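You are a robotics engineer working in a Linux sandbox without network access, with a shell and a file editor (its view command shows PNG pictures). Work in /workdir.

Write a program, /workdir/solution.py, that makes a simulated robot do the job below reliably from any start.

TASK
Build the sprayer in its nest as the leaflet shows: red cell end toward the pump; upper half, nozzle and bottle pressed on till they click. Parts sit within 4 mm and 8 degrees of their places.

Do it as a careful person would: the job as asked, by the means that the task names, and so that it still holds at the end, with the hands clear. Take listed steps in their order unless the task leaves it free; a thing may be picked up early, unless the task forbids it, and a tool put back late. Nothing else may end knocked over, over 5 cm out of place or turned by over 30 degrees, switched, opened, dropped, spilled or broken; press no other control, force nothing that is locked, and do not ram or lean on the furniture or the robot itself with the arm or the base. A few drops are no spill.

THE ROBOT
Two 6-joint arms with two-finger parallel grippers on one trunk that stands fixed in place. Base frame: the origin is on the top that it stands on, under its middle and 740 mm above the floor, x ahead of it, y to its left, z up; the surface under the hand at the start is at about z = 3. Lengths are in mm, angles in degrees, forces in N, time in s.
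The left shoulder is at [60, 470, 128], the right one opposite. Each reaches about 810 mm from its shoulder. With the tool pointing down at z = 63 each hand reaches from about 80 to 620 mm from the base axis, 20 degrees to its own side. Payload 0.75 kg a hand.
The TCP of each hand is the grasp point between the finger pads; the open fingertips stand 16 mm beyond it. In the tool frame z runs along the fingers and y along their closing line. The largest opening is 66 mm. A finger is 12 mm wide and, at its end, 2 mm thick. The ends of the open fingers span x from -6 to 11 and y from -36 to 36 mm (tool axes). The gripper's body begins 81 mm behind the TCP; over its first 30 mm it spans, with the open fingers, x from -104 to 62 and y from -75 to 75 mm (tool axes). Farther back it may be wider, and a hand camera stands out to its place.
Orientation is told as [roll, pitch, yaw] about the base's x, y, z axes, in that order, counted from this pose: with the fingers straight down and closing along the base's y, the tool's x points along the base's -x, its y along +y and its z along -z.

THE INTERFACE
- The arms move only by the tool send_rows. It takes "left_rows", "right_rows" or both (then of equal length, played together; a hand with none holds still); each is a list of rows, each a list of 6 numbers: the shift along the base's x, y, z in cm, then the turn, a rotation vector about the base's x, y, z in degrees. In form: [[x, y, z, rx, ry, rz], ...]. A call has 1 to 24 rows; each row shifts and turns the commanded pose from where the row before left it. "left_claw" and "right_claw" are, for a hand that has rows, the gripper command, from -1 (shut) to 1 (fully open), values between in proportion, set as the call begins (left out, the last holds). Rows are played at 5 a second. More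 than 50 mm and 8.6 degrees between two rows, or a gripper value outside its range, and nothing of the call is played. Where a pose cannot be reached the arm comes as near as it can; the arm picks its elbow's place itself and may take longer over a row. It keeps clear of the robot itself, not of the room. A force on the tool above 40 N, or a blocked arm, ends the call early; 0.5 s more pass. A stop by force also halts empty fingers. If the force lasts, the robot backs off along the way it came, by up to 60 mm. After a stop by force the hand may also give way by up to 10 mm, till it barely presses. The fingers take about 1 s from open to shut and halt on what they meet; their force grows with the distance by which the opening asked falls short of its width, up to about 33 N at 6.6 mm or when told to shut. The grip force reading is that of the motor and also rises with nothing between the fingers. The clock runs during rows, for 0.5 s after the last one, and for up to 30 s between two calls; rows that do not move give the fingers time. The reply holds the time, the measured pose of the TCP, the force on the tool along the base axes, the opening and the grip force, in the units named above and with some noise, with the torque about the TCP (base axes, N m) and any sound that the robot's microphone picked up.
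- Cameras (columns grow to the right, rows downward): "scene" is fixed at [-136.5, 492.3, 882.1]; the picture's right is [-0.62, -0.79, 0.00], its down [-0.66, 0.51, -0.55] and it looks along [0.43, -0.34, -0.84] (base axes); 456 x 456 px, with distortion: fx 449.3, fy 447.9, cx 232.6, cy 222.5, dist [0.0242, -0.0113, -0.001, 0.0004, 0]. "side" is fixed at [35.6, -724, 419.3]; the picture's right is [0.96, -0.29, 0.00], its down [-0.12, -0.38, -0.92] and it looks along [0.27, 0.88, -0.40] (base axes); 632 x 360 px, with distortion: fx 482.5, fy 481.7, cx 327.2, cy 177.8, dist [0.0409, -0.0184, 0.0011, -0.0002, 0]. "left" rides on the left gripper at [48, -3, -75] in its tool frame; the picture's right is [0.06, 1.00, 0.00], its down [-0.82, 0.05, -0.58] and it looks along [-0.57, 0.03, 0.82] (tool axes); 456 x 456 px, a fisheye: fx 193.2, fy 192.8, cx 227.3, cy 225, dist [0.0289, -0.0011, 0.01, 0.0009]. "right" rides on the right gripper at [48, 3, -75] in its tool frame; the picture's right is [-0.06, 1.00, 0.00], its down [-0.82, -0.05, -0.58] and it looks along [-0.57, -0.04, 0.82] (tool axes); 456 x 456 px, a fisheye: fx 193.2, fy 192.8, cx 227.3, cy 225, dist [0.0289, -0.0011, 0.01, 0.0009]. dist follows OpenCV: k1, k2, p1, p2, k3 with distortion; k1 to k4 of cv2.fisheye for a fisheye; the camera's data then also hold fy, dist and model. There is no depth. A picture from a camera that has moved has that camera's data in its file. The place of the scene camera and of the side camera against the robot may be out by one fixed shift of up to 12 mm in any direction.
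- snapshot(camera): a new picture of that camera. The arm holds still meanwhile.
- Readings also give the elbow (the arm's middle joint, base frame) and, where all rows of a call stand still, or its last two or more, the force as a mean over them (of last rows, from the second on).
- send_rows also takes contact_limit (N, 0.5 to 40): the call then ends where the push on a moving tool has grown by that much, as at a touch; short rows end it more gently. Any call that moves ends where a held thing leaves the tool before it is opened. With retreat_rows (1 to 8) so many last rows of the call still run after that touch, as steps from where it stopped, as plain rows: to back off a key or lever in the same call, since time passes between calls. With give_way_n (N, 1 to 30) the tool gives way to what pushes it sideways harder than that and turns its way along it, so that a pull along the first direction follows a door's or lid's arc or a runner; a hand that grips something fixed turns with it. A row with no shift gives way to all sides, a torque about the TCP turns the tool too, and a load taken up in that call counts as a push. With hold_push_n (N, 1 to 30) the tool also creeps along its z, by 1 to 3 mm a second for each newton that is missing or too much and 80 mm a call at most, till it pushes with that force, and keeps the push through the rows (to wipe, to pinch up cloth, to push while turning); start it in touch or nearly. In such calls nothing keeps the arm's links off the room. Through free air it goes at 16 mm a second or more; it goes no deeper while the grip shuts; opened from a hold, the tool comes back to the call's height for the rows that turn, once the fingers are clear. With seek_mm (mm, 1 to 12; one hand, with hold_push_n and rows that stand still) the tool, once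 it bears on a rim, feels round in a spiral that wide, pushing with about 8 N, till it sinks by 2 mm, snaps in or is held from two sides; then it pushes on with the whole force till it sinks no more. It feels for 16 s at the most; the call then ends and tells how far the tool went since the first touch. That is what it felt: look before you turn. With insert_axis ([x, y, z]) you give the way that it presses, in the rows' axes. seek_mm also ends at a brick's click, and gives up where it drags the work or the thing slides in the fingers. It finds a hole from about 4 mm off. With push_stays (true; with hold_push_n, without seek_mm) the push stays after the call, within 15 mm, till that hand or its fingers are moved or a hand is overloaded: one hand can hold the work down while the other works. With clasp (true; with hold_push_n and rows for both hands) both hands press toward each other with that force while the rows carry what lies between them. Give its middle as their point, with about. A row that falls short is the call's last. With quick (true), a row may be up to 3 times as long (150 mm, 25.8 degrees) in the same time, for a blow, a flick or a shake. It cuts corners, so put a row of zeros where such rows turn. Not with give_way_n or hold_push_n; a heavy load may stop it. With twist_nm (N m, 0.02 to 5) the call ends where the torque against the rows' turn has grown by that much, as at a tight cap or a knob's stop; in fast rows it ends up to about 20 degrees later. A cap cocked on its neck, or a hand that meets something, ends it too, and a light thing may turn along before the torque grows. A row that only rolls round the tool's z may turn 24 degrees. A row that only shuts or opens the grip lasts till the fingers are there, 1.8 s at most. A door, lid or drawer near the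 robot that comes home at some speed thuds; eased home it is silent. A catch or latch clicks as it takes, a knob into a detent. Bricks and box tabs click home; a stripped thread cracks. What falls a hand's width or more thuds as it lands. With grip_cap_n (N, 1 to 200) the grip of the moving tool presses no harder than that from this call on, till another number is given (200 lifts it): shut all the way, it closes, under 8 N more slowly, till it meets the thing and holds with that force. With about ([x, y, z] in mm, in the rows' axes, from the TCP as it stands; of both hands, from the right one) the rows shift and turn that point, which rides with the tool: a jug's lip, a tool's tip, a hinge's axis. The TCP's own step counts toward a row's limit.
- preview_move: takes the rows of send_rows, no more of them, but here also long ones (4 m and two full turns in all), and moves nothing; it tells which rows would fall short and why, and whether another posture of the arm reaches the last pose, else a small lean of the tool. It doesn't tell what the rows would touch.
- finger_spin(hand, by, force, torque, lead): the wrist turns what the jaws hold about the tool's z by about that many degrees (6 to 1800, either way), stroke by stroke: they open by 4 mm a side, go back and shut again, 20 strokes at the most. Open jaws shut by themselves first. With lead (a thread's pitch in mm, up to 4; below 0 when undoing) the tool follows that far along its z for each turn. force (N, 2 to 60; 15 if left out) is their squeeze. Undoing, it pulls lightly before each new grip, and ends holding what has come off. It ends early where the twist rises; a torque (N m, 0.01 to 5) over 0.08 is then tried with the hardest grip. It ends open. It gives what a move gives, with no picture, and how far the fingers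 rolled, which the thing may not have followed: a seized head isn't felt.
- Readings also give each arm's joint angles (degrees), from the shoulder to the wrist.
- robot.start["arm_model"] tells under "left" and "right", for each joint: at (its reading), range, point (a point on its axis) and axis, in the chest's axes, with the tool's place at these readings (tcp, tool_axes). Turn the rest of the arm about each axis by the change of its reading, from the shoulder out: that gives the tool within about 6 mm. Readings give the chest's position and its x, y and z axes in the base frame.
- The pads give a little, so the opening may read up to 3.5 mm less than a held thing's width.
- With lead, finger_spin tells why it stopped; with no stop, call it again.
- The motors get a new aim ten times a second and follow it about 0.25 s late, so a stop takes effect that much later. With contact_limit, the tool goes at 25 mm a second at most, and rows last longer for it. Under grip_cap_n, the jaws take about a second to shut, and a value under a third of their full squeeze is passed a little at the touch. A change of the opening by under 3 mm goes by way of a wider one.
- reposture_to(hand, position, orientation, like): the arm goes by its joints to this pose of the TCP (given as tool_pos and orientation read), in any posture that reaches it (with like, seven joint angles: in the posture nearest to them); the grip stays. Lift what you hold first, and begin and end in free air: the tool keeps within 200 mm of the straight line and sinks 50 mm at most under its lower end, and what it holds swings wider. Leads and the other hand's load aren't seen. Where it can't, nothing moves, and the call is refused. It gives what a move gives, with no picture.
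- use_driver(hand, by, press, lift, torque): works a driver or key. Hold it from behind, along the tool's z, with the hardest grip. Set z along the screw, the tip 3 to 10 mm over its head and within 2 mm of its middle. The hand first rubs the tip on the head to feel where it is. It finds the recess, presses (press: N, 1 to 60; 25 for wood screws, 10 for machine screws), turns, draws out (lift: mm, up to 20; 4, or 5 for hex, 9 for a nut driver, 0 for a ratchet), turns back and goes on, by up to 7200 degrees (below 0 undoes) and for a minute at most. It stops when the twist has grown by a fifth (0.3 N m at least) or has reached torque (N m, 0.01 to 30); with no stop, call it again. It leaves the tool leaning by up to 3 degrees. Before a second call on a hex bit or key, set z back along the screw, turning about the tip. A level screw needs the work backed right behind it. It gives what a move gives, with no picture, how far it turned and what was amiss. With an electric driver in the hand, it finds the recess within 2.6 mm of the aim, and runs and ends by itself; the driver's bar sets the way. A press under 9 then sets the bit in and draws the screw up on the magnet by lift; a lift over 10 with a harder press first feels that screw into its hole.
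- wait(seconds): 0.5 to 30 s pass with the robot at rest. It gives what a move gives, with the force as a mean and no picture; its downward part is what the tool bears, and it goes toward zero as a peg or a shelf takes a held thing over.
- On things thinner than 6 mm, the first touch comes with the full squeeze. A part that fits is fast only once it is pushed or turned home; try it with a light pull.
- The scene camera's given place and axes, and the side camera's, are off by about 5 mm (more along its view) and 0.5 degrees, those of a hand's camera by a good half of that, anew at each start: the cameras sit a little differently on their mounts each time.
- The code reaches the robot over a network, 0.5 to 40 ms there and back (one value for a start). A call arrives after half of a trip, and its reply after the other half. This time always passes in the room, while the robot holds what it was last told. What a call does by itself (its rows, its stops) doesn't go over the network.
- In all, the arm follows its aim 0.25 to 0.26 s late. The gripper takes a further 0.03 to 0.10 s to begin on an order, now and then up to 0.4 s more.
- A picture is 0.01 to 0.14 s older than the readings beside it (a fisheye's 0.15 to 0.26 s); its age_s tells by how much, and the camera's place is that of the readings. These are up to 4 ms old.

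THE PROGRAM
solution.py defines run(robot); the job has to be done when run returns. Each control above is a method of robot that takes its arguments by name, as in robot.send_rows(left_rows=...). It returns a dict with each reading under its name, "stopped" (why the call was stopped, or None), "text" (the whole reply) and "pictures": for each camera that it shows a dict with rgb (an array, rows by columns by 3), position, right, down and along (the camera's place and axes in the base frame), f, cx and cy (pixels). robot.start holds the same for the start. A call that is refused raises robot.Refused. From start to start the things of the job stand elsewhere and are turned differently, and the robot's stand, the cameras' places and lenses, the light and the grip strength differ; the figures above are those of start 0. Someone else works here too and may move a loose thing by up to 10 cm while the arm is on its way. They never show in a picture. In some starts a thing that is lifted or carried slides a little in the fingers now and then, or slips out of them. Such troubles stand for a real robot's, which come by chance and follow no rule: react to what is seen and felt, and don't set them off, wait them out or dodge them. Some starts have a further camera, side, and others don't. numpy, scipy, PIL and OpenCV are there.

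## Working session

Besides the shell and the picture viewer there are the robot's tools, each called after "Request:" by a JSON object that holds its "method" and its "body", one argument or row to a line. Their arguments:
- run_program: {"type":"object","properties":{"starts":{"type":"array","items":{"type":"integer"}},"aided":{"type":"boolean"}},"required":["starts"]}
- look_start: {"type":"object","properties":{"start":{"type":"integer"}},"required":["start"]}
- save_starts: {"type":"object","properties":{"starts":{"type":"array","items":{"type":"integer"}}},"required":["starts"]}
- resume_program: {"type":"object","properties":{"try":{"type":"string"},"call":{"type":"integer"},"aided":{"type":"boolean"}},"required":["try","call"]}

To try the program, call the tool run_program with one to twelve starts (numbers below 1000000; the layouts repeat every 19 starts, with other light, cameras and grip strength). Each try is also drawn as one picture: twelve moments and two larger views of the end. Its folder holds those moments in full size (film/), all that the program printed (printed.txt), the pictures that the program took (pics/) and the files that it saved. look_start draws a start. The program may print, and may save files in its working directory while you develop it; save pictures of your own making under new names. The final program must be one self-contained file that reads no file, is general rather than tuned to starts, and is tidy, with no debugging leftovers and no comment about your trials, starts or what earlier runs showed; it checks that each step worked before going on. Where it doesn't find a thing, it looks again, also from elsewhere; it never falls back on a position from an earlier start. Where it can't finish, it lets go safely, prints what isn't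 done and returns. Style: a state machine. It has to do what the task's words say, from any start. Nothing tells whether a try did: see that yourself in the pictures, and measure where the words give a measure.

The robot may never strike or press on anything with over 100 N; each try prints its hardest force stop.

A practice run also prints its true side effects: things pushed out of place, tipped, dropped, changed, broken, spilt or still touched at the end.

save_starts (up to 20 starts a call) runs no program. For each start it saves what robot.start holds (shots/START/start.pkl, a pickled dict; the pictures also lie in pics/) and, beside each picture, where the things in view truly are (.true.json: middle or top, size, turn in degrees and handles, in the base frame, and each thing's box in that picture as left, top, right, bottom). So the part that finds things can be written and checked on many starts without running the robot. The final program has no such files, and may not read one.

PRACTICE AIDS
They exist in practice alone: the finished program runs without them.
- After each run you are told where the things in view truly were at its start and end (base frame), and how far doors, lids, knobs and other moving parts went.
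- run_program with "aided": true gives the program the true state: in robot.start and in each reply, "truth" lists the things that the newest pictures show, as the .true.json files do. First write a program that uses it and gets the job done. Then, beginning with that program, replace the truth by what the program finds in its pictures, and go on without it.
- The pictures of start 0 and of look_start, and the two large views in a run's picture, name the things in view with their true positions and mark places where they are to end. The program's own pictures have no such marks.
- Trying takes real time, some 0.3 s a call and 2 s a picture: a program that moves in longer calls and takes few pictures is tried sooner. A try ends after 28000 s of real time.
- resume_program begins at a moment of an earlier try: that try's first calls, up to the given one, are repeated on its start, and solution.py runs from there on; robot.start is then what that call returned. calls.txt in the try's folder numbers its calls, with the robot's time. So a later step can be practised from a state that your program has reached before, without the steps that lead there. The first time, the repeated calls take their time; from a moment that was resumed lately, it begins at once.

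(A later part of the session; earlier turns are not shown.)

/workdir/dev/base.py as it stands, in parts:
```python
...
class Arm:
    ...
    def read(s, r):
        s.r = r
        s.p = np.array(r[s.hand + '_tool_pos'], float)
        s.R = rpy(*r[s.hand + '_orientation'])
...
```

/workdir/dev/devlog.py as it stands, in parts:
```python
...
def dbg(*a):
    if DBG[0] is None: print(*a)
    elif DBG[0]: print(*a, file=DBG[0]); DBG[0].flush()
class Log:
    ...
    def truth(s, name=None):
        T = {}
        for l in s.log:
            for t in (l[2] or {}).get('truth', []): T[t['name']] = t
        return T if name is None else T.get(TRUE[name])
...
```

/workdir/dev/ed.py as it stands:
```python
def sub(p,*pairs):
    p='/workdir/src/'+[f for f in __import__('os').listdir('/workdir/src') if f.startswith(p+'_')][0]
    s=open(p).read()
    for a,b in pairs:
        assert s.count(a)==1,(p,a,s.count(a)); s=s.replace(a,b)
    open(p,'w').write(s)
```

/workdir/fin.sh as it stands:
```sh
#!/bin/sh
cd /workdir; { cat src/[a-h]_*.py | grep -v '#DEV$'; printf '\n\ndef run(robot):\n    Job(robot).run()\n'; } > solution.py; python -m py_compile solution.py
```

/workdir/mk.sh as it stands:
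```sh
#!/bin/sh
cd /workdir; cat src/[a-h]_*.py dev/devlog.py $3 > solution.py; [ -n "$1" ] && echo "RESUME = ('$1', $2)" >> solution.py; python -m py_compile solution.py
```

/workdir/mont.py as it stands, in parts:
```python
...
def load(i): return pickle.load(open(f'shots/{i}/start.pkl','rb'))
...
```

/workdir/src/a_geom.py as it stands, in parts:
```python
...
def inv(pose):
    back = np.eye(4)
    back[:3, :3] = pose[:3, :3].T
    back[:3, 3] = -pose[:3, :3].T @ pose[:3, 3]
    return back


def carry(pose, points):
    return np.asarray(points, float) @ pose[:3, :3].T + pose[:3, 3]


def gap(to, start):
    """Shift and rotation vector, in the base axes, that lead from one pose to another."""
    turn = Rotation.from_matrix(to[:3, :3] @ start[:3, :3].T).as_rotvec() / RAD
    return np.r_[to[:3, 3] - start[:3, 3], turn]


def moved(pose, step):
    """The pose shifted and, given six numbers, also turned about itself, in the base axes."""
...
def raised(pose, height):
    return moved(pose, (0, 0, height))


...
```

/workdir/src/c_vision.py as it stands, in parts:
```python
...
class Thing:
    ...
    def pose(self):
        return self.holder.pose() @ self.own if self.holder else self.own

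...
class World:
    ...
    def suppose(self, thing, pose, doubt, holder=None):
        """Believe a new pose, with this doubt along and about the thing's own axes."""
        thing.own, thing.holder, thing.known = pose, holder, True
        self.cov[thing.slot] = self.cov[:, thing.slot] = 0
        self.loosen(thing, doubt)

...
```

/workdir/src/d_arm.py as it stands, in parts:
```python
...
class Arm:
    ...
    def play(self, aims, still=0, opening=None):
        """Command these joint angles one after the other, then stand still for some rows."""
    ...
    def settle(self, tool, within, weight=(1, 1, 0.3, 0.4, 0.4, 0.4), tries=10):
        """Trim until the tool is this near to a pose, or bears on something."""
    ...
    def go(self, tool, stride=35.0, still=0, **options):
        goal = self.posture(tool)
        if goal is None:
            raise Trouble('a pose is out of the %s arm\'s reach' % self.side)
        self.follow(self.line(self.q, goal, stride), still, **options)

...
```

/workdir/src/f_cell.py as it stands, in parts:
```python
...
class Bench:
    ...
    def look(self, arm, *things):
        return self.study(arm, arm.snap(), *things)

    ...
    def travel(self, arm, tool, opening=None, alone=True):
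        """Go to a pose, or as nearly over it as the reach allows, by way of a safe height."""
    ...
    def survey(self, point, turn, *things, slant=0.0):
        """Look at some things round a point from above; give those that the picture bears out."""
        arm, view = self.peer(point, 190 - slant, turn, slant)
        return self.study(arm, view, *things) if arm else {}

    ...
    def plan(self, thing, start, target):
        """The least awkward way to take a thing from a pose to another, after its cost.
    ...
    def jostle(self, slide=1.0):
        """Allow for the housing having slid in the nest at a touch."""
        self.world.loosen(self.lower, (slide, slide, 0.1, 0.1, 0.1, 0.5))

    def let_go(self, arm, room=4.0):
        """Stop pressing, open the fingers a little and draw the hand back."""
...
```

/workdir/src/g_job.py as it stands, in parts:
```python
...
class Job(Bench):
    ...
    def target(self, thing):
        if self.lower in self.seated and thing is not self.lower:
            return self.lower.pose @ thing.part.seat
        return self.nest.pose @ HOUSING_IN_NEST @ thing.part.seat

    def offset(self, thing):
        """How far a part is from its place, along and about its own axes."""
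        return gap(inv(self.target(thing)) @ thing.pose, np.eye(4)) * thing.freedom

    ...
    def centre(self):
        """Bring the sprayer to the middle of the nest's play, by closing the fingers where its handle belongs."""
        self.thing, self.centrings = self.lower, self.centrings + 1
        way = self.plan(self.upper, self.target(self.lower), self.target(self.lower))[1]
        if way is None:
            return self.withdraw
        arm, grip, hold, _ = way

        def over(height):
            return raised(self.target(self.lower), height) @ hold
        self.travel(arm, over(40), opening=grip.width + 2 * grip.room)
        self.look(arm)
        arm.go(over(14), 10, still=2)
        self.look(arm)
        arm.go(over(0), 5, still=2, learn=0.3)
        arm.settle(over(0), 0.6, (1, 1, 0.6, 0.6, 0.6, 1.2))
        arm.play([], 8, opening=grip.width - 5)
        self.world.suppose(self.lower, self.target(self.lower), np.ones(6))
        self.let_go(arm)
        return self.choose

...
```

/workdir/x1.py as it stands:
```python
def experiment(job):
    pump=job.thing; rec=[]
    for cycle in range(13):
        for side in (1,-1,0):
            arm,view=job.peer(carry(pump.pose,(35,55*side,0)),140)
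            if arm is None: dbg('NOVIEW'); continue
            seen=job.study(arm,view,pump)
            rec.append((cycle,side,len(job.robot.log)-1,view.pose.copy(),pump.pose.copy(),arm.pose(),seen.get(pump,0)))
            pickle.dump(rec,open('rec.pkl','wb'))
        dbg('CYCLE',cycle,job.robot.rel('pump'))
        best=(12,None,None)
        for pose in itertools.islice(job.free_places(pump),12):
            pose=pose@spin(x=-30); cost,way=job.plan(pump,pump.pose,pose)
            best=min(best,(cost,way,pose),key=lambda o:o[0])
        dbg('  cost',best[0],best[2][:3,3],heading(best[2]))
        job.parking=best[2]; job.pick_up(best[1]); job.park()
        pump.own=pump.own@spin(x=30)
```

View /workdir/runs/060_start200/film.png

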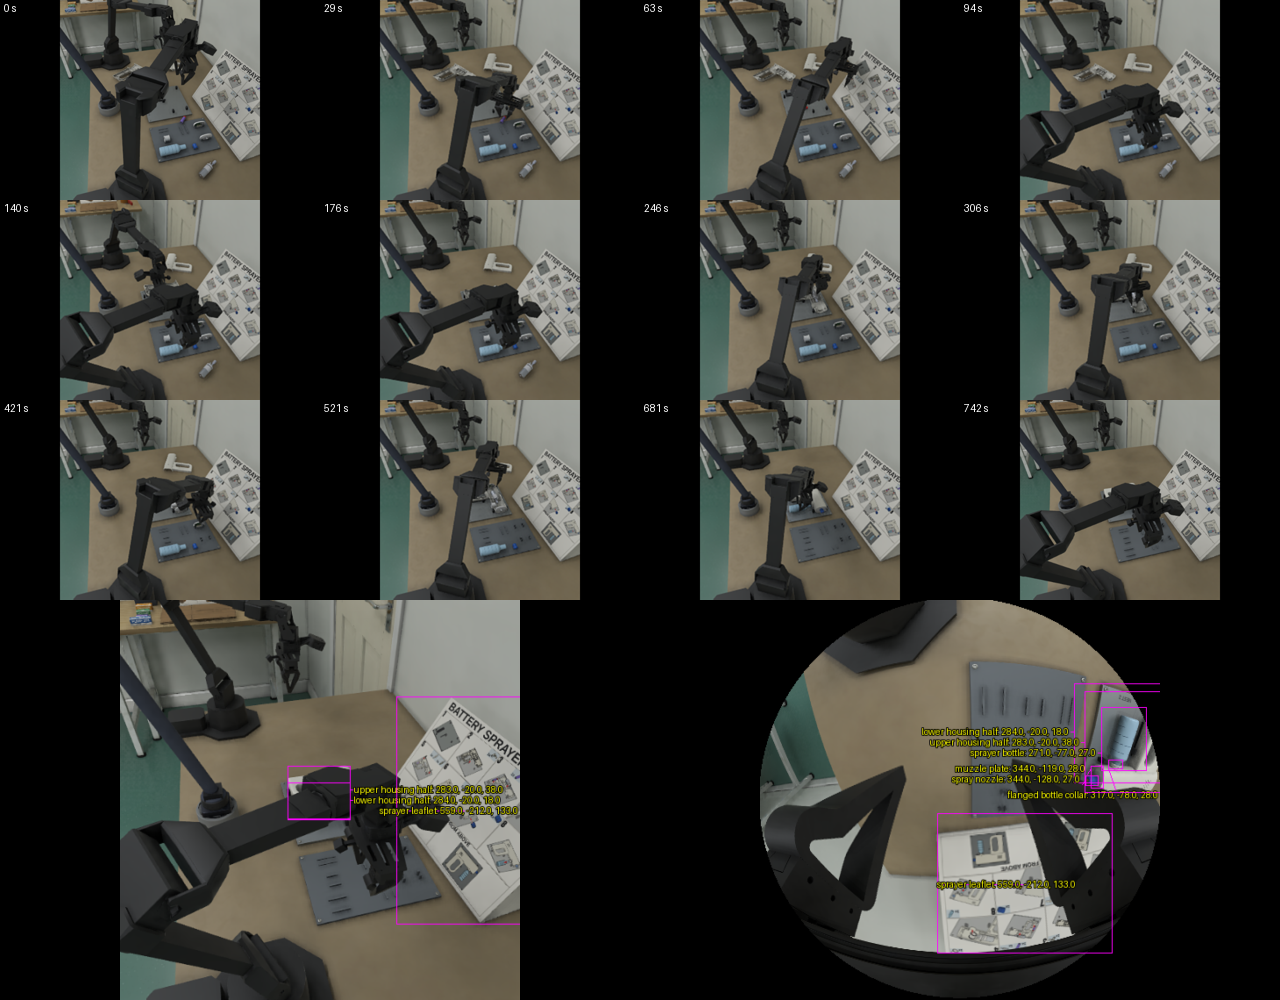

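```bash
cd /workdir; cp solution.py solution_060.py; rm -rf src_060; cp -r src src_060; ls runs/060_start200/ runs/060_start200/film; ls runs/060_start200/pics | tail -4; cat shots/0/pics/*scene*.true.json 2>/dev/null | head -c 1800; ls shots/0 shots/0/pics
```

```text
runs/060_start200/:
calls.txt
film
film.png
pics
printed.txt
solution.py

runs/060_start200/film:
00_0s.png
01_29s.png
02_63s.png
03_94s.png
04_140s.png
05_176s.png
06_246s.png
07_306s.png
08_421s.png
09_521s.png
10_681s.png
11_742s.png
591_left.json
591_left.png
606_right.json
606_right.png
{"time_s": 0.0, "things": [{"name": "lower housing half", "centre": [160.0, 267.0, 8.0], "size": [200.0, 181.0, 20.0], "yaw": -68.0, "tilt": 2, "foot_top_z": [-6.0, 22.0], "box": [170, 242, 265, 362]}, {"name": "sprayer pump", "centre": [370.0, -110.0, 12.0], "size": [94.0, 24.0, 24.0], "yaw": -8.0, "tilt": 90, "foot_top_z": [0.0, 24.0], "box": [287, 142, 311, 170]}, {"name": "purple battery cell", "centre": [309.0, 49.0, 15.0], "size": [15.0, 50.0, 14.0], "yaw": -113.0, "tilt": 0, "foot_top_z": [8.0, 22.0], "box": [261, 191, 272, 211]}, {"name": "flanged bottle collar", "centre": [230.0, -211.0, 20.0], "size": [27.0, 27.0, 22.0], "yaw": -90.0, "tilt": 90, "foot_top_z": [5.0, 34.0], "box": [360, 160, 374, 174]}, {"name": "black-keyed switch panel", "centre": [395.0, -174.0, 23.0], "size": [55.0, 33.0, 8.0], "yaw": 0.0, "tilt": 90, "foot_top_z": [6.0, 40.0], "box": [302, 126, 319, 144]}, {"name": "muzzle plate", "centre": [395.0, -251.0, 23.0], "size": [55.0, 33.0, 14.0], "yaw": 0.0, "tilt": 90, "foot_top_z": [6.0, 40.0], "box": [322, 115, 339, 131]}, {"name": "upper housing half", "centre": [445.0, 387.0, 10.0], "size": [200.0, 181.0, 20.0], "yaw": -85.0, "tilt": 0, "foot_top_z": [0.0, 20.0], "box": [53, 191, 141, 288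]}, {"name": "spray nozzle", "centre": [334.0, -277.0, 15.0], "size": [18.0, 18.0, 20.0], "yaw": 0.0, "tilt": 90, "foot_top_z": [5.0, 24.0], "box": [349, 129, 359, 138]}, {"name": "sprayer bottle", "centre": [239.0, -272.0, 24.0], "size": [36.0, 36.0, 109.0], "yaw": -90.0, "tilt": 90, "foot_top_z": [6.0, 43.0], "box": [363, 138, 403, 171]}, {"name": "sprayer leaflet", "centre": [552.0, -105.0, 133.0], "size": [420.0, 193.0, 265.0], "yaw": -88.0, "tilt": 0, "foot_top_z": [0.0, 265.0], "box": [166, -12, 328, 178]}]}shots/0:
pics
start.pkl

shots/0/pics:
000_left.json
000_left.png
000_left.true.json
000_right.json
000_right.png
000_right.true.json
000_scene.json
000_scene.png
000_scene.true.json
000_side.json
000_side.png
000_side.true.json
```

```bash
cd /workdir && cat > dev/cellstat.py <<'E'
import pickle,re,glob,sys,numpy as np,math
OFF={0:(0,50),11:(0,50),5:(50,50),17:(50,50),14:(-50,50),15:(-50,50),16:(-50,50),9:(-150,50),3:(-100,0),7:(-100,0),13:(-100,0),4:(-50,0),12:(50,0),18:(50,-50)}
name=sys.argv[1]; rows=[]
for d in sorted(sum([glob.glob('/workdir/runs/'+p) for p in sys.argv[2:]],[])):
    try: txt=open(d+'/dbg.txt').read(); L=pickle.load(open(d+'/log.pkl','rb'))
    except Exception: continue
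    s=int(d.split('start')[-1]); o=OFF.get(s%19,(0,0))
    st=[(int(m[3]),m[1],m[2]) for m in re.finditer(r'STATE (\w+) (.*) call (\d+)',txt)]
    def span(a,b):
        r=[]
        for l in L[a:b+1]:
            T={t['name']:t for t in l[2].get('truth',[])}
            if name in T and 'lower housing half' in T:
                lo=T['lower housing half']; an=math.radians(lo['yaw']+90); v=np.array(T[name]['centre'],float)-lo['centre']
                r.append((v[0]*math.cos(an)+v[1]*math.sin(an),-v[0]*math.sin(an)+v[1]*math.cos(an),T[name]['centre'][0]-285-o[0],T[name]['centre'][1]+20-o[1],lo['centre'][0]-285-o[0],lo['centre'][1]+20-o[1],lo['yaw']+90,T[name]['yaw'],T[name]['tilt']))
        return np.array(r)
    f=lambda a,b:[c for c,x,y in st if x==a and y==b]
    if not f('fetch','collar') or not f('close','upper half') or not f('fetch','nozzle'): continue
    A=span(f('fetch','collar')[0],f('close','upper half')[0]); B=span(f('fetch','nozzle')[-1],len(L))
    if len(A) and len(B):
        print(d.split('/')[-1].replace('_start',' ').ljust(8),'open (%.1f,%.1f)'%tuple(A[:,:2].mean(0)),'closed (%.1f,%.1f)'%tuple(B[:,:2].mean(0)),'end nest (%d,%d) lower (%d,%d,%d) yaw %d tilt %d'%tuple(B[-1,2:]), 'lower open (%.1f,%.1f,%.1f)'%tuple(A[:,4:7].mean(0)))
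E
python dev/cellstat.py "purple battery cell" "051_*" "054_*" "055_*" "057_*" "059_*"
```

```text
051 74   open (-37.5,81.2) closed (-37.6,80.9) end nest (-40,79) lower (-1,-1,1) yaw -88 tilt 0 lower open (-1.1,1.7,1.0)
051 79   open (-40.3,80.7) closed (-40.6,80.6) end nest (-43,79) lower (-1,0,1) yaw -89 tilt 0 lower open (-1.2,1.9,1.0)
051 80   open (-39.8,79.6) closed (-39.6,79.9) end nest (-42,81) lower (-1,1,1) yaw -89 tilt 0 lower open (-1.4,1.7,0.6)
051 81   open (-41.6,80.9) closed (-40.3,80.7) end nest (-43,80) lower (-1,0,1) yaw -90 tilt 36 lower open (-1.0,1.7,0.5)
051 82   open (-38.4,79.6) closed (-38.3,79.6) end nest (-41,79) lower (-1,0,1) yaw -89 tilt 0 lower open (-1.4,1.3,0.7)
051 84   open (-39.0,80.4) closed (-39.0,80.6) end nest (-41,79) lower (-1,0,1) yaw -90 tilt 0 lower open (-1.5,0.6,0.4)
051 85   open (-37.8,81.9) closed (-40.5,82.5) end nest (-43,82) lower (-2,1,1) yaw -90 tilt 0 lower open (-0.8,0.5,0.3)
051 86   open (-38.1,79.8) closed (-38.4,80.2) end nest (-41,81) lower (-1,0,1) yaw -91 tilt 0 lower open (-1.0,0.1,0.2)
051 87   open (-39.6,80.5) closed (-39.7,80.4) end nest (-42,79) lower (-1,0,1) yaw -90 tilt 0 lower open (-2.1,0.8,0.1)
051 88   open (-38.8,79.7) closed (-38.6,80.4) end nest (-40,82) lower (-1,2,1) yaw -90 tilt 0 lower open (-1.7,1.4,0.4)
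051 89   open (-39.6,80.0) closed (-39.6,79.6) end nest (-42,78) lower (-1,0,1) yaw -89 tilt 0 lower open (-2.2,1.2,0.4)
054 101  open (-39.5,79.7) closed (-39.3,79.7) end nest (-42,78) lower (-1,-1,1) yaw -89 tilt 0 lower open (-1.2,1.9,1.0)
054 102  open (-38.7,80.7) closed (-38.4,81.4) end nest (-41,79) lower (-1,-1,1) yaw -91 tilt 36 lower open (-1.4,1.1,0.2)
054 104  open (-40.2,79.7) closed (-40.0,80.4) end nest (-43,81) lower (-1,1,1) yaw -89 tilt 0 lower open (-1.0,-0.7,-0.1)
054 106  open (-39.0,79.6) closed (-39.5,79.5) end nest (-42,78) lower (-1,-1,1) yaw -89 tilt 0 lower open (-1.0,1.7,0.8)
054 90   open (-40.5,79.8) closed (-40.1,80.2) end nest (-41,79) lower (-1,-1,0) yaw -90 tilt 0 lower open (-0.9,0.7,0.0)
054 91   open (-38.3,81.3) closed (-38.3,81.5) end nest (-41,81) lower (-1,1,1) yaw -89 tilt 0 lower open (-1.4,1.5,0.6)
054 92   open (-39.7,80.4) closed (-39.8,79.8) end nest (-42,80) lower (-1,1,1) yaw -89 tilt 0 lower open (-1.0,0.6,0.8)
054 93   open (-38.9,79.1) closed (-38.4,79.7) end nest (-39,80) lower (0,1,0) yaw -90 tilt 0 lower open (-0.8,-0.7,0.0)
054 94   open (-38.7,82.2) closed (-38.7,82.6) end nest (-41,82) lower (-1,1,1) yaw -90 tilt 36 lower open (-0.3,-0.6,0.0)
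054 95   open (-39.4,79.7) closed (-39.4,79.6) end nest (-41,80) lower (-1,1,0) yaw -90 tilt 0 lower open (-1.8,-0.0,0.2)
054 96   open (-39.5,79.2) closed (-39.5,79.8) end nest (-42,80) lower (-2,0,1) yaw -89 tilt 0 lower open (-1.5,-0.4,0.2)
054 98   open (-37.8,81.7) closed (-38.2,81.6) end nest (-40,80) lower (-1,0,1) yaw -93 tilt 0 lower open (-2.0,1.0,0.2)
055 100  open (-40.7,79.4) closed (-41.3,81.8) end nest (-44,82) lower (-2,1,1) yaw -90 tilt 0 lower open (-2.6,0.1,0.0)
055 103  open (-38.4,80.0) closed (-38.7,79.8) end nest (-41,82) lower (-2,2,1) yaw -90 tilt 36 lower open (-1.8,-0.3,0.0)
055 105  open (-40.6,80.8) closed (-39.4,81.3) end nest (-42,79) lower (-1,-1,1) yaw -89 tilt 0 lower open (-1.4,0.5,-0.1)
055 107  open (-39.4,81.6) closed (-39.6,81.7) end nest (-42,81) lower (-1,0,1) yaw -92 tilt 0 lower open (-1.2,2.0,0.9)
055 108  open (-38.0,79.4) closed (-38.4,80.5) end nest (-41,81) lower (-1,1,1) yaw -88 tilt 0 lower open (-1.4,-0.8,-0.9)
055 109  open (-40.5,82.3) closed (-39.7,82.8) end nest (-42,82) lower (-1,0,1) yaw -92 tilt 36 lower open (-2.0,1.1,0.1)
055 110  open (-40.6,80.3) closed (-40.3,80.5) end nest (-43,81) lower (-2,1,1) yaw -90 tilt 0 lower open (-0.4,-0.1,0.0)
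055 111  open (-39.2,79.3) closed (-38.6,79.7) end nest (-41,79) lower (-1,0,1) yaw -90 tilt 0 lower open (-1.6,-0.6,-0.7)
055 112  open (-40.0,79.2) closed (-39.9,79.9) end nest (-42,80) lower (-1,0,1) yaw -89 tilt 0 lower open (-1.0,1.0,0.0)
055 97   open (-39.3,80.2) closed (-38.3,80.3) end nest (-41,80) lower (-2,1,1) yaw -90 tilt 0 lower open (-1.8,-0.8,0.2)
055 99   open (-37.7,80.1) closed (-40.5,81.7) end nest (-42,81) lower (-1,0,1) yaw -88 tilt 0 lower open (-1.2,0.6,0.3)
057 114  open (-38.3,80.9) closed (-38.7,81.3) end nest (-41,80) lower (-1,0,1) yaw -90 tilt 0 lower open (-1.9,0.7,0.1)
057 115  open (-40.3,79.8) closed (-40.3,80.3) end nest (-43,79) lower (-1,0,1) yaw -90 tilt 0 lower open (-1.7,-0.9,-0.4)
057 116  open (-39.0,79.8) closed (-38.7,79.9) end nest (-41,79) lower (-1,0,1) yaw -89 tilt 0 lower open (-1.6,0.7,0.3)
057 117  open (-40.6,80.5) closed (-39.4,81.2) end nest (-42,81) lower (-1,0,1) yaw -91 tilt 0 lower open (-1.4,-0.7,-0.8)
057 118  open (-38.3,80.1) closed (-38.3,79.8) end nest (-40,81) lower (-1,2,1) yaw -90 tilt 0 lower open (-1.3,-0.2,-0.0)
057 119  open (-39.4,82.2) closed (-38.1,82.4) end nest (-41,81) lower (-1,0,1) yaw -92 tilt 36 lower open (-0.7,1.4,0.0)
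057 120  open (-39.7,80.2) closed (-39.7,81.2) end nest (-42,80) lower (-1,0,1) yaw -90 tilt 0 lower open (-1.7,1.8,0.7)
057 121  open (-37.7,80.6) closed (-37.4,80.4) end nest (-40,80) lower (-1,0,1) yaw -88 tilt 0 lower open (-0.9,1.8,0.7)
057 122  open (-38.1,80.2) closed (-37.7,80.3) end nest (-40,80) lower (-1,0,1) yaw 91 tilt 180 lower open (-1.0,-0.0,0.0)
057 123  open (-38.0,79.2) closed (-37.7,80.0) end nest (-40,83) lower (-1,2,1) yaw -90 tilt 0 lower open (-1.4,-0.1,0.0)
057 124  open (-37.9,79.6) closed (-38.6,79.6) end nest (-41,80) lower (-1,1,1) yaw -89 tilt 0 lower open (-1.8,2.0,1.0)
057 132  open (-38.3,81.6) closed (-38.6,81.5) end nest (-41,81) lower (-1,0,1) yaw -90 tilt 36 lower open (-1.2,1.2,0.5)
059 125  open (-38.1,79.5) closed (-38.3,79.7) end nest (-40,78) lower (-2,-1,1) yaw -89 tilt 0 lower open (-1.7,1.2,0.0)
059 126  open (-38.0,79.7) closed (-38.5,79.7) end nest (-41,78) lower (-1,0,1) yaw -89 tilt 0 lower open (-1.0,-0.9,0.0)
059 127  open (-39.7,80.5) closed (-40.1,80.4) end nest (-42,80) lower (-1,0,1) yaw -90 tilt 36 lower open (-2.0,1.2,0.4)
059 128  open (-40.7,79.0) closed (-40.6,79.6) end nest (-43,81) lower (-2,1,1) yaw -90 tilt 0 lower open (-0.4,-0.7,0.0)
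059 129  open (-39.8,79.7) closed (-39.4,79.8) end nest (-42,79) lower (-1,0,1) yaw -89 tilt 0 lower open (-0.7,-0.8,-0.2)
059 130  open (-39.4,83.1) closed (-39.7,83.5) end nest (-42,85) lower (-1,2,1) yaw 86 tilt 108 lower open (-1.8,1.2,0.6)
059 131  open (-38.8,79.6) closed (-38.8,79.2) end nest (-40,79) lower (-1,0,0) yaw -90 tilt 0 lower open (-1.1,1.8,0.8)
059 133  open (-37.3,79.6) closed (-37.4,79.6) end nest (-40,78) lower (-1,0,1) yaw -89 tilt 0 lower open (-1.4,1.7,0.7)
059 134  open (-38.8,80.4) closed (-38.3,80.5) end nest (-41,80) lower (-1,1,1) yaw -89 tilt 0 lower open (-0.8,1.4,0.5)
059 142  open (-39.3,79.9) closed (-39.7,79.9) end nest (-42,79) lower (-1,1,1) yaw -89 tilt 0 lower open (-1.8,1.6,0.7)
059 152  open (-38.8,79.1) closed (-38.1,79.7) end nest (-40,79) lower (-1,0,1) yaw -89 tilt 0 lower open (-1.0,1.0,0.0)
059 161  open (-39.4,80.8) closed (-39.6,81.2) end nest (-42,80) lower (-1,0,1) yaw -91 tilt 0 lower open (-2.5,0.2,-0.2)
```

```bash
cd /workdir && python dev/cellstat.py "sprayer pump" "050_*" "051_*" "054_*" "055_*" "057_*" "059_*" | cut -c1-100 | sort -t, -k3 | awk '{print $1,$2,$4,$6,$9,$11,$13,$15}' | column -c 200
```

```text
bash: column: command not found
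```

```bash
cd /workdir && for r in 059_start127 059_start130 057_start123; do grep -n "STATE centre\|STATE review" runs/$r/dbg.txt; done; grep -A8 "STATE centre" runs/059_start127/dbg.txt; ls dev/ *.py | head -80 | column -c 200
```

```text
352:STATE review bottle call 549
358:STATE centre bottle call 551
363:STATE review lower half call 565
393:STATE review bottle call 601
399:STATE centre bottle call 604
404:STATE review lower half call 613
410:STATE centre lower half call 615
416:STATE review lower half call 627
389:STATE review bottle call 541
395:STATE centre bottle call 543
400:STATE review lower half call 555
406:STATE centre lower half call 557
413:STATE review lower half call 566
STATE centre bottle call 551
   look 554 l nest 0.95/0.29 lower half 0.64/0.64
   look 556 l nest 0.91/0.21 lower half 0.71/0.63
   settle 4 [-0.1 -0.1  0.5 -0.3  0.2  0.2]
STATE choose lower half call 565
STATE review lower half call 565
   look 568 r nest 0.92/0.33 lower half 0.70/0.94 nozzle 0.96/0.46 bottle 0.91/0.76
   offset nozzle [ 0.  -0.7  1.  -0.  -0.   0.1] T [245, -128, 27] 0 94 [17, 37]
   offset bottle [ 0.7 -0.1 -0.8  0.  -0.5 -0.8] T [171, -77, 27] -90 91 [7, 47]bash: column: command not found
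```

```bash
cd /workdir && python dev/cellstat.py "sprayer pump" "050_*" "051_*" "054_*" "055_*" "057_*" "059_*" | awk '{print $2,$4,$6,$9,$11,$15}' | paste - - ; grep -h -B0 "offset pump" runs/05[4579]_*/dbg.txt | wc -l; cat dev/x1.py 2>/dev/null | head -20; ls *.py dev/*.py | tr '\n' ' '
```

```text
61 (59.6,-0.4) (59.1,-1.6) (58,-1) (-1,0,1) 0	64 (59.4,-5.9) (59.2,-4.1) (58,-2) (-1,2,1) 0
66 (59.7,-0.4) (59.1,-1.4) (58,-5) (-2,0,1) 60	68 (59.6,-1.0) (59.0,-0.8) (58,3) (-1,2,1) 0
71 (59.9,-4.7) (59.1,-4.5) (58,-5) (-2,0,1) 0	72 (59.4,-1.8) (59.3,-1.1) (58,-1) (-1,0,1) 0
73 (59.1,-4.0) (59.4,-3.1) (59,-1) (-1,2,1) 0	74 (59.4,-0.7) (59.5,-0.3) (65,20) (6,12,8) 5
75 (59.5,-3.3) (59.3,-3.1) (58,-3) (-1,0,1) 0	76 (59.6,-2.7) (59.2,-2.4) (58,-2) (-1,0,1) 90
77 (59.8,-4.6) (59.1,-4.0) (59,-3) (-1,0,1) 0	78 (59.7,-2.7) (59.1,-2.8) (58,-2) (-1,0,1) 0
74 (59.1,-1.1) (59.0,-0.5) (58,0) (-1,-1,1) 0	79 (59.2,-2.9) (59.0,-2.4) (58,-4) (-1,0,1) 0
80 (59.2,0.2) (59.0,-0.6) (58,0) (-1,1,1) 0	81 (59.4,-0.2) (59.0,-0.9) (58,-1) (-1,0,1) 0
82 (59.3,-0.3) (59.0,-0.4) (58,0) (-1,0,1) 0	84 (59.1,-0.7) (59.0,-0.6) (58,-1) (-1,0,1) 0
85 (59.5,-1.5) (59.3,-2.2) (58,-1) (-2,1,1) 61	86 (59.7,-0.7) (59.0,-1.6) (58,-4) (-1,0,1) 0
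87 (59.4,-2.6) (59.0,-3.2) (58,-3) (-1,0,1) 120	88 (59.5,-2.2) (59.0,-2.2) (58,0) (-1,2,1) 0
89 (59.8,-0.6) (59.0,-2.2) (58,-3) (-1,0,1) 0	101 (59.1,-1.7) (59.3,-2.1) (58,-2) (-1,-1,1) 0
102 (59.1,-2.6) (59.0,-2.6) (58,-4) (-1,-1,1) 0	104 (59.6,-1.4) (59.7,-2.0) (58,0) (-1,1,1) 60
106 (59.2,-1.3) (59.3,-1.1) (58,-2) (-1,-1,1) 0	90 (59.9,-2.4) (59.7,-2.1) (59,-3) (-1,-1,0) 0
91 (59.6,-2.6) (59.2,-2.7) (58,-2) (-1,1,1) 0	92 (59.3,-1.0) (59.4,-0.8) (58,0) (-1,1,1) 0
93 (59.6,-0.5) (59.4,-1.6) (59,-1) (0,1,0) 0	94 (59.4,-3.0) (59.0,-3.1) (58,-2) (-1,1,1) 0
95 (59.2,-2.8) (59.3,-2.1) (59,-1) (-1,1,0) 90	96 (59.9,-2.0) (59.2,-0.8) (58,-1) (-2,0,1) 0
98 (59.4,-2.2) (59.0,-1.6) (58,-2) (-1,0,1) 0	100 (59.8,-2.4) (59.1,-2.2) (58,-1) (-2,1,1) 0
103 (60.0,-3.1) (59.3,-2.7) (58,0) (-2,2,1) 0	105 (59.3,-1.5) (59.3,-1.8) (58,-3) (-1,-1,1) 0
107 (59.4,-2.4) (59.0,-2.2) (58,-2) (-1,0,1) 0	108 (59.5,-1.8) (59.3,-2.8) (58,0) (-1,1,1) 0
109 (59.6,-2.0) (59.0,-2.8) (58,-4) (-1,0,1) 120	110 (59.4,-1.2) (59.4,-1.9) (58,0) (-2,1,1) 0
111 (59.9,-0.9) (59.5,-2.1) (58,-2) (-1,0,1) 30	112 (59.8,-2.0) (59.1,-1.3) (58,0) (-1,0,1) 0
97 (59.5,-2.3) (59.3,-2.1) (58,0) (-2,1,1) 0	99 (59.6,-1.0) (59.0,-0.4) (58,0) (-1,0,1) 0
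114 (59.4,-2.7) (59.2,-2.7) (58,-3) (-1,0,1) 90	115 (59.8,-4.0) (58.9,-4.4) (58,-3) (-1,0,1) 0
116 (59.4,-1.3) (59.3,-1.5) (58,-2) (-1,0,1) 0	117 (59.5,-2.9) (59.2,-4.1) (58,-4) (-1,0,1) 0
118 (59.2,-3.0) (59.0,-3.0) (58,0) (-1,2,1) 0	119 (59.2,-2.0) (59.4,-1.8) (58,-2) (-1,0,1) 0
120 (59.7,-2.2) (59.2,-1.4) (58,-2) (-1,0,1) 0	121 (59.0,-2.4) (59.3,-2.0) (58,-1) (-1,0,1) 0
122 (59.8,-1.0) (59.0,-1.3) (58,-1) (-1,0,1) 0	123 (59.3,-1.2) (59.3,-2.3) (58,0) (-1,2,1) 60
124 (59.7,-2.0) (59.0,-1.7) (58,-1) (-1,1,1) 0	132 (59.7,-5.2) (58.9,-5.4) (58,-4) (-1,0,1) 0
125 (59.0,-1.3) (59.4,-1.2) (58,-2) (-2,-1,1) 0	126 (59.8,-2.3) (59.2,-1.9) (58,-2) (-1,0,1) 0
127 (59.4,-2.3) (59.3,-2.6) (58,-3) (-1,0,1) 0	128 (59.4,-4.8) (59.0,-4.8) (58,-4) (-2,1,1) 0
129 (59.2,-2.0) (59.3,-2.1) (58,-2) (-1,0,1) 0	130 (59.6,-5.8) (59.2,-4.6) (58,2) (-1,2,1) 0
131 (59.7,-4.0) (59.5,-3.8) (58,-5) (-1,0,0) 0	133 (59.7,-2.0) (59.3,-1.7) (58,-3) (-1,0,1) 0
134 (59.4,-1.2) (59.3,-1.2) (58,-1) (-1,1,1) 0	142 (59.8,-2.4) (59.3,-1.4) (58,0) (-1,1,1) 0
152 (59.3,-1.6) (59.3,-1.3) (59,-1) (-1,0,1) 0	161 (59.7,-2.9) (59.2,-2.8) (58,0) (-1,0,1) 0
207
dev/allnest.py dev/arm0.py dev/armana.py dev/ba.py dev/ba2.py dev/base.py dev/calls.py dev/cells.py dev/cellstat.py dev/centring.py dev/closes.py dev/closez.py dev/dataset.py dev/det0.py dev/det1.py dev/det2.py dev/det3.py dev/det4.py dev/det5.py dev/det6.py dev/devlog.py dev/ed.py dev/ev.py dev/ev1.py dev/ev2.py dev/ev3.py dev/ev4.py dev/ev5.py dev/ev6.py dev/ev7.py dev/finger_ba.py dev/finger_fit.py dev/fric.py dev/halves.py dev/inner.py dev/kin.py dev/lagfit.py dev/lg.py dev/lint.py dev/lower_err.py dev/lowerr.py dev/mont.py dev/multi.py dev/nest_ba.py dev/path.py dev/plan_rand.py dev/plantest.py dev/plot.py dev/pumps.py dev/pumpview.py dev/pushes.py dev/pushes2.py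 dev/reachmap.py dev/replay.py dev/replay_close.py dev/replay_slot.py dev/roll_replay.py dev/roll_test.py dev/rolls.py dev/sagfit.py dev/show.py dev/small.py dev/stiff.py dev/t.py dev/taps.py dev/taps2.py dev/tr.py dev/undist.py dev/use.py dev/vis0.py dev/wall.py dev/zoom.py mont.py solution.py solution_060.py x1.py 
```

```bash
cd /workdir && cat > x1.py <<'E'
def experiment(job):
    def report(tag):
        job.jostle(1.5)
        job.survey(carry(job.lower.pose, (-40, -30, 0)), 0)
        T = job.robot.truth()
        c = lambda n: T[n]['centre'][:2]
        dbg('RESULT', tag, 'est', job.offset(job.lower).round(1), 'lower', c('lower housing half'), T['lower housing half']['yaw'], 'panel', c('black-keyed switch panel'), 'muzzle', c('muzzle plate'), 'cell', c('purple battery cell'), 'pump', c('sprayer pump'), 'bottle', c('sprayer bottle'))
    report('before')
    for bias in (0, -1, -2, -3, -1.5, 0):
        way = job.plan(job.upper, job.target(job.lower), job.target(job.lower))[1]
        arm, grip, hold, _ = way
        def over(height):
            return moved(raised(job.target(job.lower), height) @ hold, (0, 0, 0, 0, 0, bias))
        job.travel(arm, over(40), opening=grip.width + 2 * grip.room)
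        job.look(arm)
        arm.go(over(14), 10, still=2)
        job.look(arm)
        arm.go(over(0), 5, still=2, learn=0.3)
        arm.settle(over(0), 0.6, (1, 1, 0.6, 0.6, 0.6, 1.2))
        arm.play([], 8, opening=grip.width - 5)
        dbg('grip', grip.point, arm.opening, gap(over(0), arm.pose()).round(1))
        job.world.suppose(job.lower, job.target(job.lower), np.ones(6))
        job.let_go(arm)
        report(bias)
E
./mk.sh 059_start127 551 x1.py
```

```text
(no output)
```

Request:
{"method": "resume_program", "body": {
  "try": "059_start127",
  "call": 551,
  "aided": true
}}

```text
start 127: the program ran to its end; ended at 882 s after 109 calls; force stops 0; side effects: none; picture: runs/061_start127/film.png
truly, at the start (base frame, mm): lower housing half middle [175.0, 196.0, 8.0], turned -53.0 degrees; sprayer pump middle [119.0, -49.0, 20.0], turned -68.0 degrees; purple battery cell middle [172.0, 33.0, 15.0], turned 86.0 degrees; flanged bottle collar middle [130.0, -261.0, 20.0], turned -90.0 degrees; black-keyed switch panel middle [295.0, -224.0, 23.0], turned 0.0 degrees; muzzle plate middle [295.0, -301.0, 23.0], turned 0.0 degrees; upper housing half middle [437.0, 384.0, 10.0], turned 104.0 degrees; spray nozzle middle [234.0, -327.0, 15.0], turned 0.0 degrees; sprayer bottle middle [139.0, -322.0, 24.0], turned -90.0 degrees; sprayer leaflet middle [454.0, -139.0, 133.0], turned -85.0 degrees
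truly, at the end (base frame, mm): lower housing half middle [183.0, -19.0, 18.0], turned -89.0 degrees; sprayer pump middle [243.0, -23.0, 28.0], turned -89.0 degrees; purple battery cell middle [143.0, 60.0, 23.0], turned -90.0 degrees; flanged bottle collar middle [217.0, -77.0, 28.0], turned -90.0 degrees; black-keyed switch panel middle [242.0, 76.0, 28.0], turned 1.0 degrees; muzzle plate middle [244.0, -118.0, 28.0], turned 1.0 degrees; upper housing half middle [183.0, -19.0, 38.0], turned -89.0 degrees; spray nozzle middle [244.0, -128.0, 27.0], turned 0.0 degrees; sprayer bottle middle [171.0, -77.0, 27.0], turned -90.0 degrees; sprayer leaflet middle [454.0, -139.0, 133.0], turned -85.0 degrees
truly, parts that move: door lever turns from 0 (shut) to 40 (open) degrees: -0 at the start, -0 to -0 on the way, -0 at the end
```

```bash
cd /workdir && grep "RESULT\|^grip\|Trace" runs/061_start127/dbg.txt; tail -3 solution.py
```

```text
RESULT before est [ 0.   2.7 -0.  -0.  -0.   0.5] lower [184.0, -18.0] -89.0 panel [242.0, 77.0] muzzle [245.0, -116.0] cell [143.0, 62.0] pump [243.0, -19.0] bottle [171.0, -75.0]
grip [-66.   74.3   7. ] 33.8 [-0.5  0.   0.8  0.   0.2  0.1]
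RESULT 0 est [ 0.2  0.2  0.   0.  -0.   0.4] lower [184.0, -20.0] -89.0 panel [242.0, 74.0] muzzle [244.0, -119.0] cell [143.0, 60.0] pump [243.0, -23.0] bottle [171.0, -77.0]
grip [-66.   74.3   7. ] 33.8 [0.  0.8 1.1 0.1 0.9 0.1]
RESULT -1 est [ 0.1 -0.8  0.   0.  -0.   0.5] lower [184.0, -21.0] -89.0 panel [242.0, 73.0] muzzle [244.0, -119.0] cell [143.0, 59.0] pump [243.0, -24.0] bottle [171.0, -78.0]
grip [-66.   74.3   7. ] 33.8 [-0.1  0.4  0.3  0.1  0.2  0. ]
RESULT -2 est [ 0.  -0.2  0.   0.  -0.   0.3] lower [183.0, -20.0] -89.0 panel [242.0, 74.0] muzzle [244.0, -119.0] cell [143.0, 60.0] pump [243.0, -23.0] bottle [171.0, -77.0]
grip [-66.   74.3   7. ] 34.1 [-0.3 -0.4 -0.4 -0.1  0.9 -0.1]
RESULT -3 est [-0.2  0.3  0.   0.   0.  -0. ] lower [183.0, -19.0] -90.0 panel [243.0, 75.0] muzzle [243.0, -118.0] cell [143.0, 61.0] pump [243.0, -22.0] bottle [171.0, -77.0]
grip [-66.   74.3   7. ] 34.0 [0.1 0.2 0.1 0.1 0.2 0.1]
RESULT -1.5 est [-0.1 -0.1  0.   0.  -0.   0.3] lower [183.0, -20.0] -89.0 panel [242.0, 74.0] muzzle [244.0, -119.0] cell [143.0, 60.0] pump [243.0, -24.0] bottle [171.0, -77.0]
grip [-66.   74.3   7. ] 34.3 [-0.4 -0.7 -0.4 -0.2  0.4 -0.1]
RESULT 0 est [ 0.1  0.6  0.   0.  -0.   0.4] lower [183.0, -19.0] -89.0 panel [242.0, 76.0] muzzle [244.0, -118.0] cell [143.0, 60.0] pump [243.0, -23.0] bottle [171.0, -77.0]
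        job.let_go(arm)
        report(bias)
RESUME = ('059_start127', 551)
```

```bash
cd /workdir && cat > /tmp/e3.py <<'E'
exec(open('dev/ed.py').read())
sub('g',('''"""Bring the sprayer to the middle of the nest's play, by closing the fingers where its handle belongs."""''','''"""Take the sprayer by its handle and slide it to the middle of the nest's play."""'''),
("""            return raised(self.target(self.lower), height) @ hold
""","""            return raised(self.lower.pose, height) @ hold
"""),
("""        arm.settle(over(0), 0.6, (1, 1, 0.6, 0.6, 0.6, 1.2))
        arm.play([], 8, opening=grip.width - 5)
""","""        arm.settle(over(0), 0.8, (1, 1, 0.6, 0.6, 0.6, 0.6))
        middle = self.target(self.lower) @ inv(self.lower.pose) @ arm.pose()
        middle[1, 3] = (self.target(self.lower) @ hold)[1, 3]
        arm.play([], 8, opening=grip.width - 5)
        arm.settle(moved(middle, (0, 0, 0, 0, 0, -2 * self.offset(self.lower)[5])), 0.5, (1, 1, 0.5, 0.5, 0.5, 1))
"""))
E
python /tmp/e3.py; cat > x1.py <<'E'
def experiment(job):
    def report(tag):
        job.jostle(1.5)
        job.survey(carry(job.lower.pose, (-40, -30, 0)), 0)
        T = job.robot.truth()
        c = lambda n: T[n]['centre'][:2]
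        dbg('RESULT', tag, 'est', job.offset(job.lower).round(1), 'lower', c('lower housing half'), T['lower housing half']['yaw'], 'panel', c('black-keyed switch panel'), 'muzzle', c('muzzle plate'), 'cell', c('purple battery cell'), 'pump', c('sprayer pump'), 'bottle', c('sprayer bottle'))
    report('before')
    for k in range(3):
        job.centre()
        report(k)
E
./mk.sh 059_start127 551 x1.py
```

```text
(no output)
```

Request:
{"method": "resume_program", "body": {
  "try": "059_start127",
  "call": 551,
  "aided": true
}}

```text
start 127: the program ran to its end; ended at 812 s after 70 calls; force stops 0; side effects: none; picture: runs/062_start127/film.png
truly, at the start (base frame, mm): lower housing half middle [175.0, 196.0, 8.0], turned -53.0 degrees; sprayer pump middle [119.0, -49.0, 20.0], turned -68.0 degrees; purple battery cell middle [172.0, 33.0, 15.0], turned 86.0 degrees; flanged bottle collar middle [130.0, -261.0, 20.0], turned -90.0 degrees; black-keyed switch panel middle [295.0, -224.0, 23.0], turned 0.0 degrees; muzzle plate middle [295.0, -301.0, 23.0], turned 0.0 degrees; upper housing half middle [437.0, 384.0, 10.0], turned 104.0 degrees; spray nozzle middle [234.0, -327.0, 15.0], turned 0.0 degrees; sprayer bottle middle [139.0, -322.0, 24.0], turned -90.0 degrees; sprayer leaflet middle [454.0, -139.0, 133.0], turned -85.0 degrees
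truly, at the end (base frame, mm): lower housing half middle [182.0, -20.0, 18.0], turned -90.0 degrees; flanged bottle collar middle [215.0, -79.0, 28.0], turned -91.0 degrees; black-keyed switch panel middle [243.0, 73.0, 28.0], turned 0.0 degrees; muzzle plate middle [241.0, -120.0, 28.0], turned 0.0 degrees; upper housing half middle [182.0, -20.0, 38.0], turned -90.0 degrees; spray nozzle middle [241.0, -130.0, 27.0], turned -1.0 degrees; sprayer bottle middle [169.0, -78.0, 27.0], turned -91.0 degrees; sprayer leaflet middle [454.0, -139.0, 133.0], turned -85.0 degrees
```

```bash
cd /workdir && grep "RESULT\|settle\|Trace" runs/062_start127/dbg.txt; ./mk.sh 059_start130 604 x1.py
```

```text
RESULT before est [-0.   2.4 -0.  -0.  -0.   0.5] lower [184.0, -18.0] -89.0 panel [242.0, 77.0] muzzle [245.0, -116.0] cell [143.0, 62.0] pump [243.0, -19.0] bottle [171.0, -75.0]
   settle 4 [-0.3  0.2  0.  -0.1  0.1  0.1]
   settle 8 [-0.2 -0.5 -0.4  1.   0.  -0.4]
RESULT 0 est [-0.5 -1.6  0.   0.  -0.  -0.8] lower [183.0, -20.0] -91.0 panel [244.0, 72.0] muzzle [241.0, -120.0] cell [143.0, 62.0] pump [243.0, -19.0] bottle [169.0, -77.0]
   settle 3 [ 0.2 -0.1  1.  -0.3  0.5  0.1]
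   settle 6 [ 0.5  0.5 -0.9  0.3  0.2  0.5]
RESULT 1 est [ 0.2 -0.9  0.   0.  -0.   0.5] lower [184.0, -21.0] -89.0 panel [242.0, 73.0] muzzle [244.0, -120.0] cell [143.0, 62.0] pump [243.0, -19.0] bottle [171.0, -78.0]
   settle 2 [ 0.5  0.   0.5  0.2  0.7 -0.1]
   settle 6 [-0.3 -0.4  0.7 -0.3 -0.1 -0.5]
RESULT 2 est [-1.  -1.2  0.   0.  -0.  -0.5] lower [182.0, -20.0] -90.0 panel [243.0, 73.0] muzzle [241.0, -120.0] cell [143.0, 62.0] pump [243.0, -19.0] bottle [169.0, -78.0]
```

Request:
{"method": "resume_program", "body": {
  "try": "059_start130",
  "call": 604,
  "aided": true
}}

```text
start 130: the program ran to its end; ended at 801 s after 62 calls; force stops 0; side effects: none; picture: runs/063_start130/film.png
truly, at the start (base frame, mm): lower housing half middle [222.0, 252.0, 8.0], turned -76.0 degrees; sprayer pump middle [269.0, -192.0, 18.0], turned 89.0 degrees; purple battery cell middle [344.0, -112.0, 11.0], turned -134.0 degrees; flanged bottle collar middle [180.0, -211.0, 20.0], turned -90.0 degrees; black-keyed switch panel middle [345.0, -175.0, 23.0], turned 0.0 degrees; muzzle plate middle [345.0, -251.0, 23.0], turned 0.0 degrees; upper housing half middle [479.0, 363.0, 10.0], turned 97.0 degrees; spray nozzle middle [284.0, -277.0, 15.0], turned 0.0 degrees; sprayer bottle middle [189.0, -272.0, 24.0], turned -90.0 degrees; sprayer leaflet middle [521.0, -76.0, 133.0], turned -89.0 degrees
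truly, at the end (base frame, mm): lower housing half middle [234.0, 29.0, 18.0], turned -90.0 degrees; sprayer pump middle [294.0, 23.0, 28.0], turned -90.0 degrees; purple battery cell middle [194.0, 111.0, 23.0], turned 86.0 degrees; flanged bottle collar middle [267.0, -29.0, 28.0], turned -91.0 degrees; black-keyed switch panel middle [294.0, 122.0, 28.0], turned 0.0 degrees; muzzle plate middle [294.0, -70.0, 28.0], turned 0.0 degrees; upper housing half middle [234.0, 29.0, 38.0], turned -90.0 degrees; spray nozzle middle [294.0, -79.0, 27.0], turned -2.0 degrees; sprayer bottle middle [221.0, -28.0, 27.0], turned -91.0 degrees; sprayer leaflet middle [521.0, -76.0, 133.0], turned -89.0 degrees
```

```bash
cd /workdir && grep "RESULT\|settle\|Trace" runs/063_start130/dbg.txt
```

```text
RESULT before est [-0.2  2.4  0.   0.  -0.   0.3] lower [234.0, 32.0] -89.0 panel [292.0, 127.0] muzzle [294.0, -66.0] cell [193.0, 115.0] pump [293.0, 27.0] bottle [221.0, -25.0]
   settle 0 [ 0.6  0.3 -0.1  0.   0.1  0.3]
   settle 7 [-0.  -0.4  0.2  1.1  0.5  0.1]
RESULT 0 est [-0.  0.  0.  0. -0. -0.] lower [233.0, 29.0] -90.0 panel [294.0, 122.0] muzzle [292.0, -71.0] cell [194.0, 112.0] pump [293.0, 23.0] bottle [220.0, -28.0]
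   settle 0 [ 0.1 -0.5 -0.4  0.   0.   0.2]
   settle 9 [ 0.4 -0.5  0.5  0.   0.5  0.5]
RESULT 1 est [ 0.5  1.3  0.   0.  -0.  -0.2] lower [234.0, 29.0] -90.0 panel [294.0, 123.0] muzzle [294.0, -70.0] cell [194.0, 111.0] pump [294.0, 23.0] bottle [221.0, -28.0]
   settle 0 [0.1 0.2 0.1 0.2 0.1 0.1]
   settle 9 [-0.4 -0.8  0.6 -0.  -0.3  0.2]
RESULT 2 est [ 0.7  1.4  0.   0.  -0.  -0.4] lower [234.0, 29.0] -90.0 panel [294.0, 122.0] muzzle [294.0, -70.0] cell [194.0, 111.0] pump [294.0, 23.0] bottle [221.0, -28.0]
```

```bash
cd /workdir && cp src_060/g_job.py src/g_job.py && diff -r src src_060; ./fin.sh && cmp solution.py solution_060.py && echo same; ./mk.sh; for s in 201 202 207 209 211; do echo == $s; cat runs/060_start$s/printed.txt; done; ls runs/060_start210/pics | wc -l; ls runs/060_start210/pics | tr '\n' ' '; head -5 runs/060_start210/calls.txt
```

```text
same
== 201
Setback: the cell is not where it was
Setback: the collar does not lie in its seat
Setback: the collar does not go down into its groove
Setback: the collar does not go down into its groove
Setback: the collar is not where it was
The sprayer is built.
== 202
Setback: the muzzle plate does not go down into its groove
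Setback: the muzzle plate does not go down into its groove
Setback: the muzzle plate does not go down into its groove
Setback: the left arm was stopped: stopped in row 10 (left hand): the held thing left the tool; the commanded pose is now the measured one
The sprayer is built.
== 207
Setback: the upper half has not clicked
The sprayer is built.
== 209
Setback: the pump is not where it was
Setback: the right arm was stopped: stopped in row 8 (right hand): the held thing left the tool; the commanded pose is now the measured one
The sprayer is built.
== 211
Setback: the muzzle plate does not go down into its groove
Setback: the upper half has not clicked
Setback: the upper half has not clicked
The sprayer is built.
200
000_left.json 000_left.png 000_right.json 000_right.png 000_scene.json 000_scene.png 000_side.json 000_side.png 002_left.json 002_left.png 004_right.json 004_right.png 008_left.json 008_left.png 012_right.json 012_right.png 014_right.json 014_right.png 017_right.json 017_right.png 019_right.json 019_right.png 023_left.json 023_left.png 027_right.json 027_right.png 030_right.json 030_right.png 034_left.json 034_left.png 036_left.json 036_left.png 039_left.json 039_left.png 043_right.json 043_right.png 046_left.json 046_left.png 048_left.json 048_left.png 051_left.json 051_left.png 053_left.json 053_left.png 063_left.json 063_left.png 065_left.json 065_left.png 069_left.json 069_left.png 073_left.json 073_left.png 093_left.json 093_left.png 102_right.json 102_right.png 104_right.json 104_right.png 106_right.json 106_right.png 113_right.json 113_right.png 116_right.json 116_right.png 119_right.json 119_right.png 121_right.json 121_right.png 128_right.json 128_right.png 132_left.json 132_left.png 135_right.json 135_right.png 138_right.json 138_right.png 140_right.json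 140_right.png 142_right.json 142_right.png 151_right.json 151_right.png 155_right.json 155_right.png 158_right.json 158_right.png 160_right.json 160_right.png 164_right.json 164_right.png 168_right.json 168_right.png 170_right.json 170_right.png 172_right.json 172_right.png 184_right.json 184_right.png 186_right.json 186_right.png 189_right.json 189_right.png 206_right.json 206_right.png 217_right.json 217_right.png 223_right.json 223_right.png 225_right.json 225_right.png 227_right.json 227_right.png 238_right.json 238_right.png 240_right.json 240_right.png 243_right.json 243_right.png 253_right.json 253_right.png 267_right.json 267_right.png 282_right.json 282_right.png 287_right.json 287_right.png 289_right.json 289_right.png 292_right.json 292_right.png 294_right.json 294_right.png 300_right.json 300_right.png 302_right.json 302_right.png 305_right.json 305_right.png 317_right.json 317_right.png 328_right.json 328_right.png 331_right.json 331_right.png 344_right.json 344_right.png 348_right.json 348_right.png 361_right.json 361_right.png 366_right.json 366_right.png 369_right.json 369_right.png 372_left.json 372_left.png 374_left.json 374_left.png 383_left.json 383_left.png 388_right.json 388_right.png 391_right.json 391_right.png 393_right.json 393_right.png 409_left.json 409_left.png 427_right.json 427_right.png 429_right.json 429_right.png 437_right.json 437_right.png 439_right.json 439_right.png 441_right.json 441_right.png 444_right.json 444_right.png 458_right.json 458_right.png 460_right.json 460_right.png 469_right.json 469_right.png 471_right.json 471_right.png 473_right.json 473_right.png 476_right.json 476_right.png 501_right.json 501_right.png 504_left.json 504_left.png 506_left.json 506_left.png 520_right.json 520_right.png 1 0.8 s reposture_to
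2 0.8 s snapshot
3 1.6 s reposture_to
4 1.6 s snapshot
5 4.1 s send_rows
```

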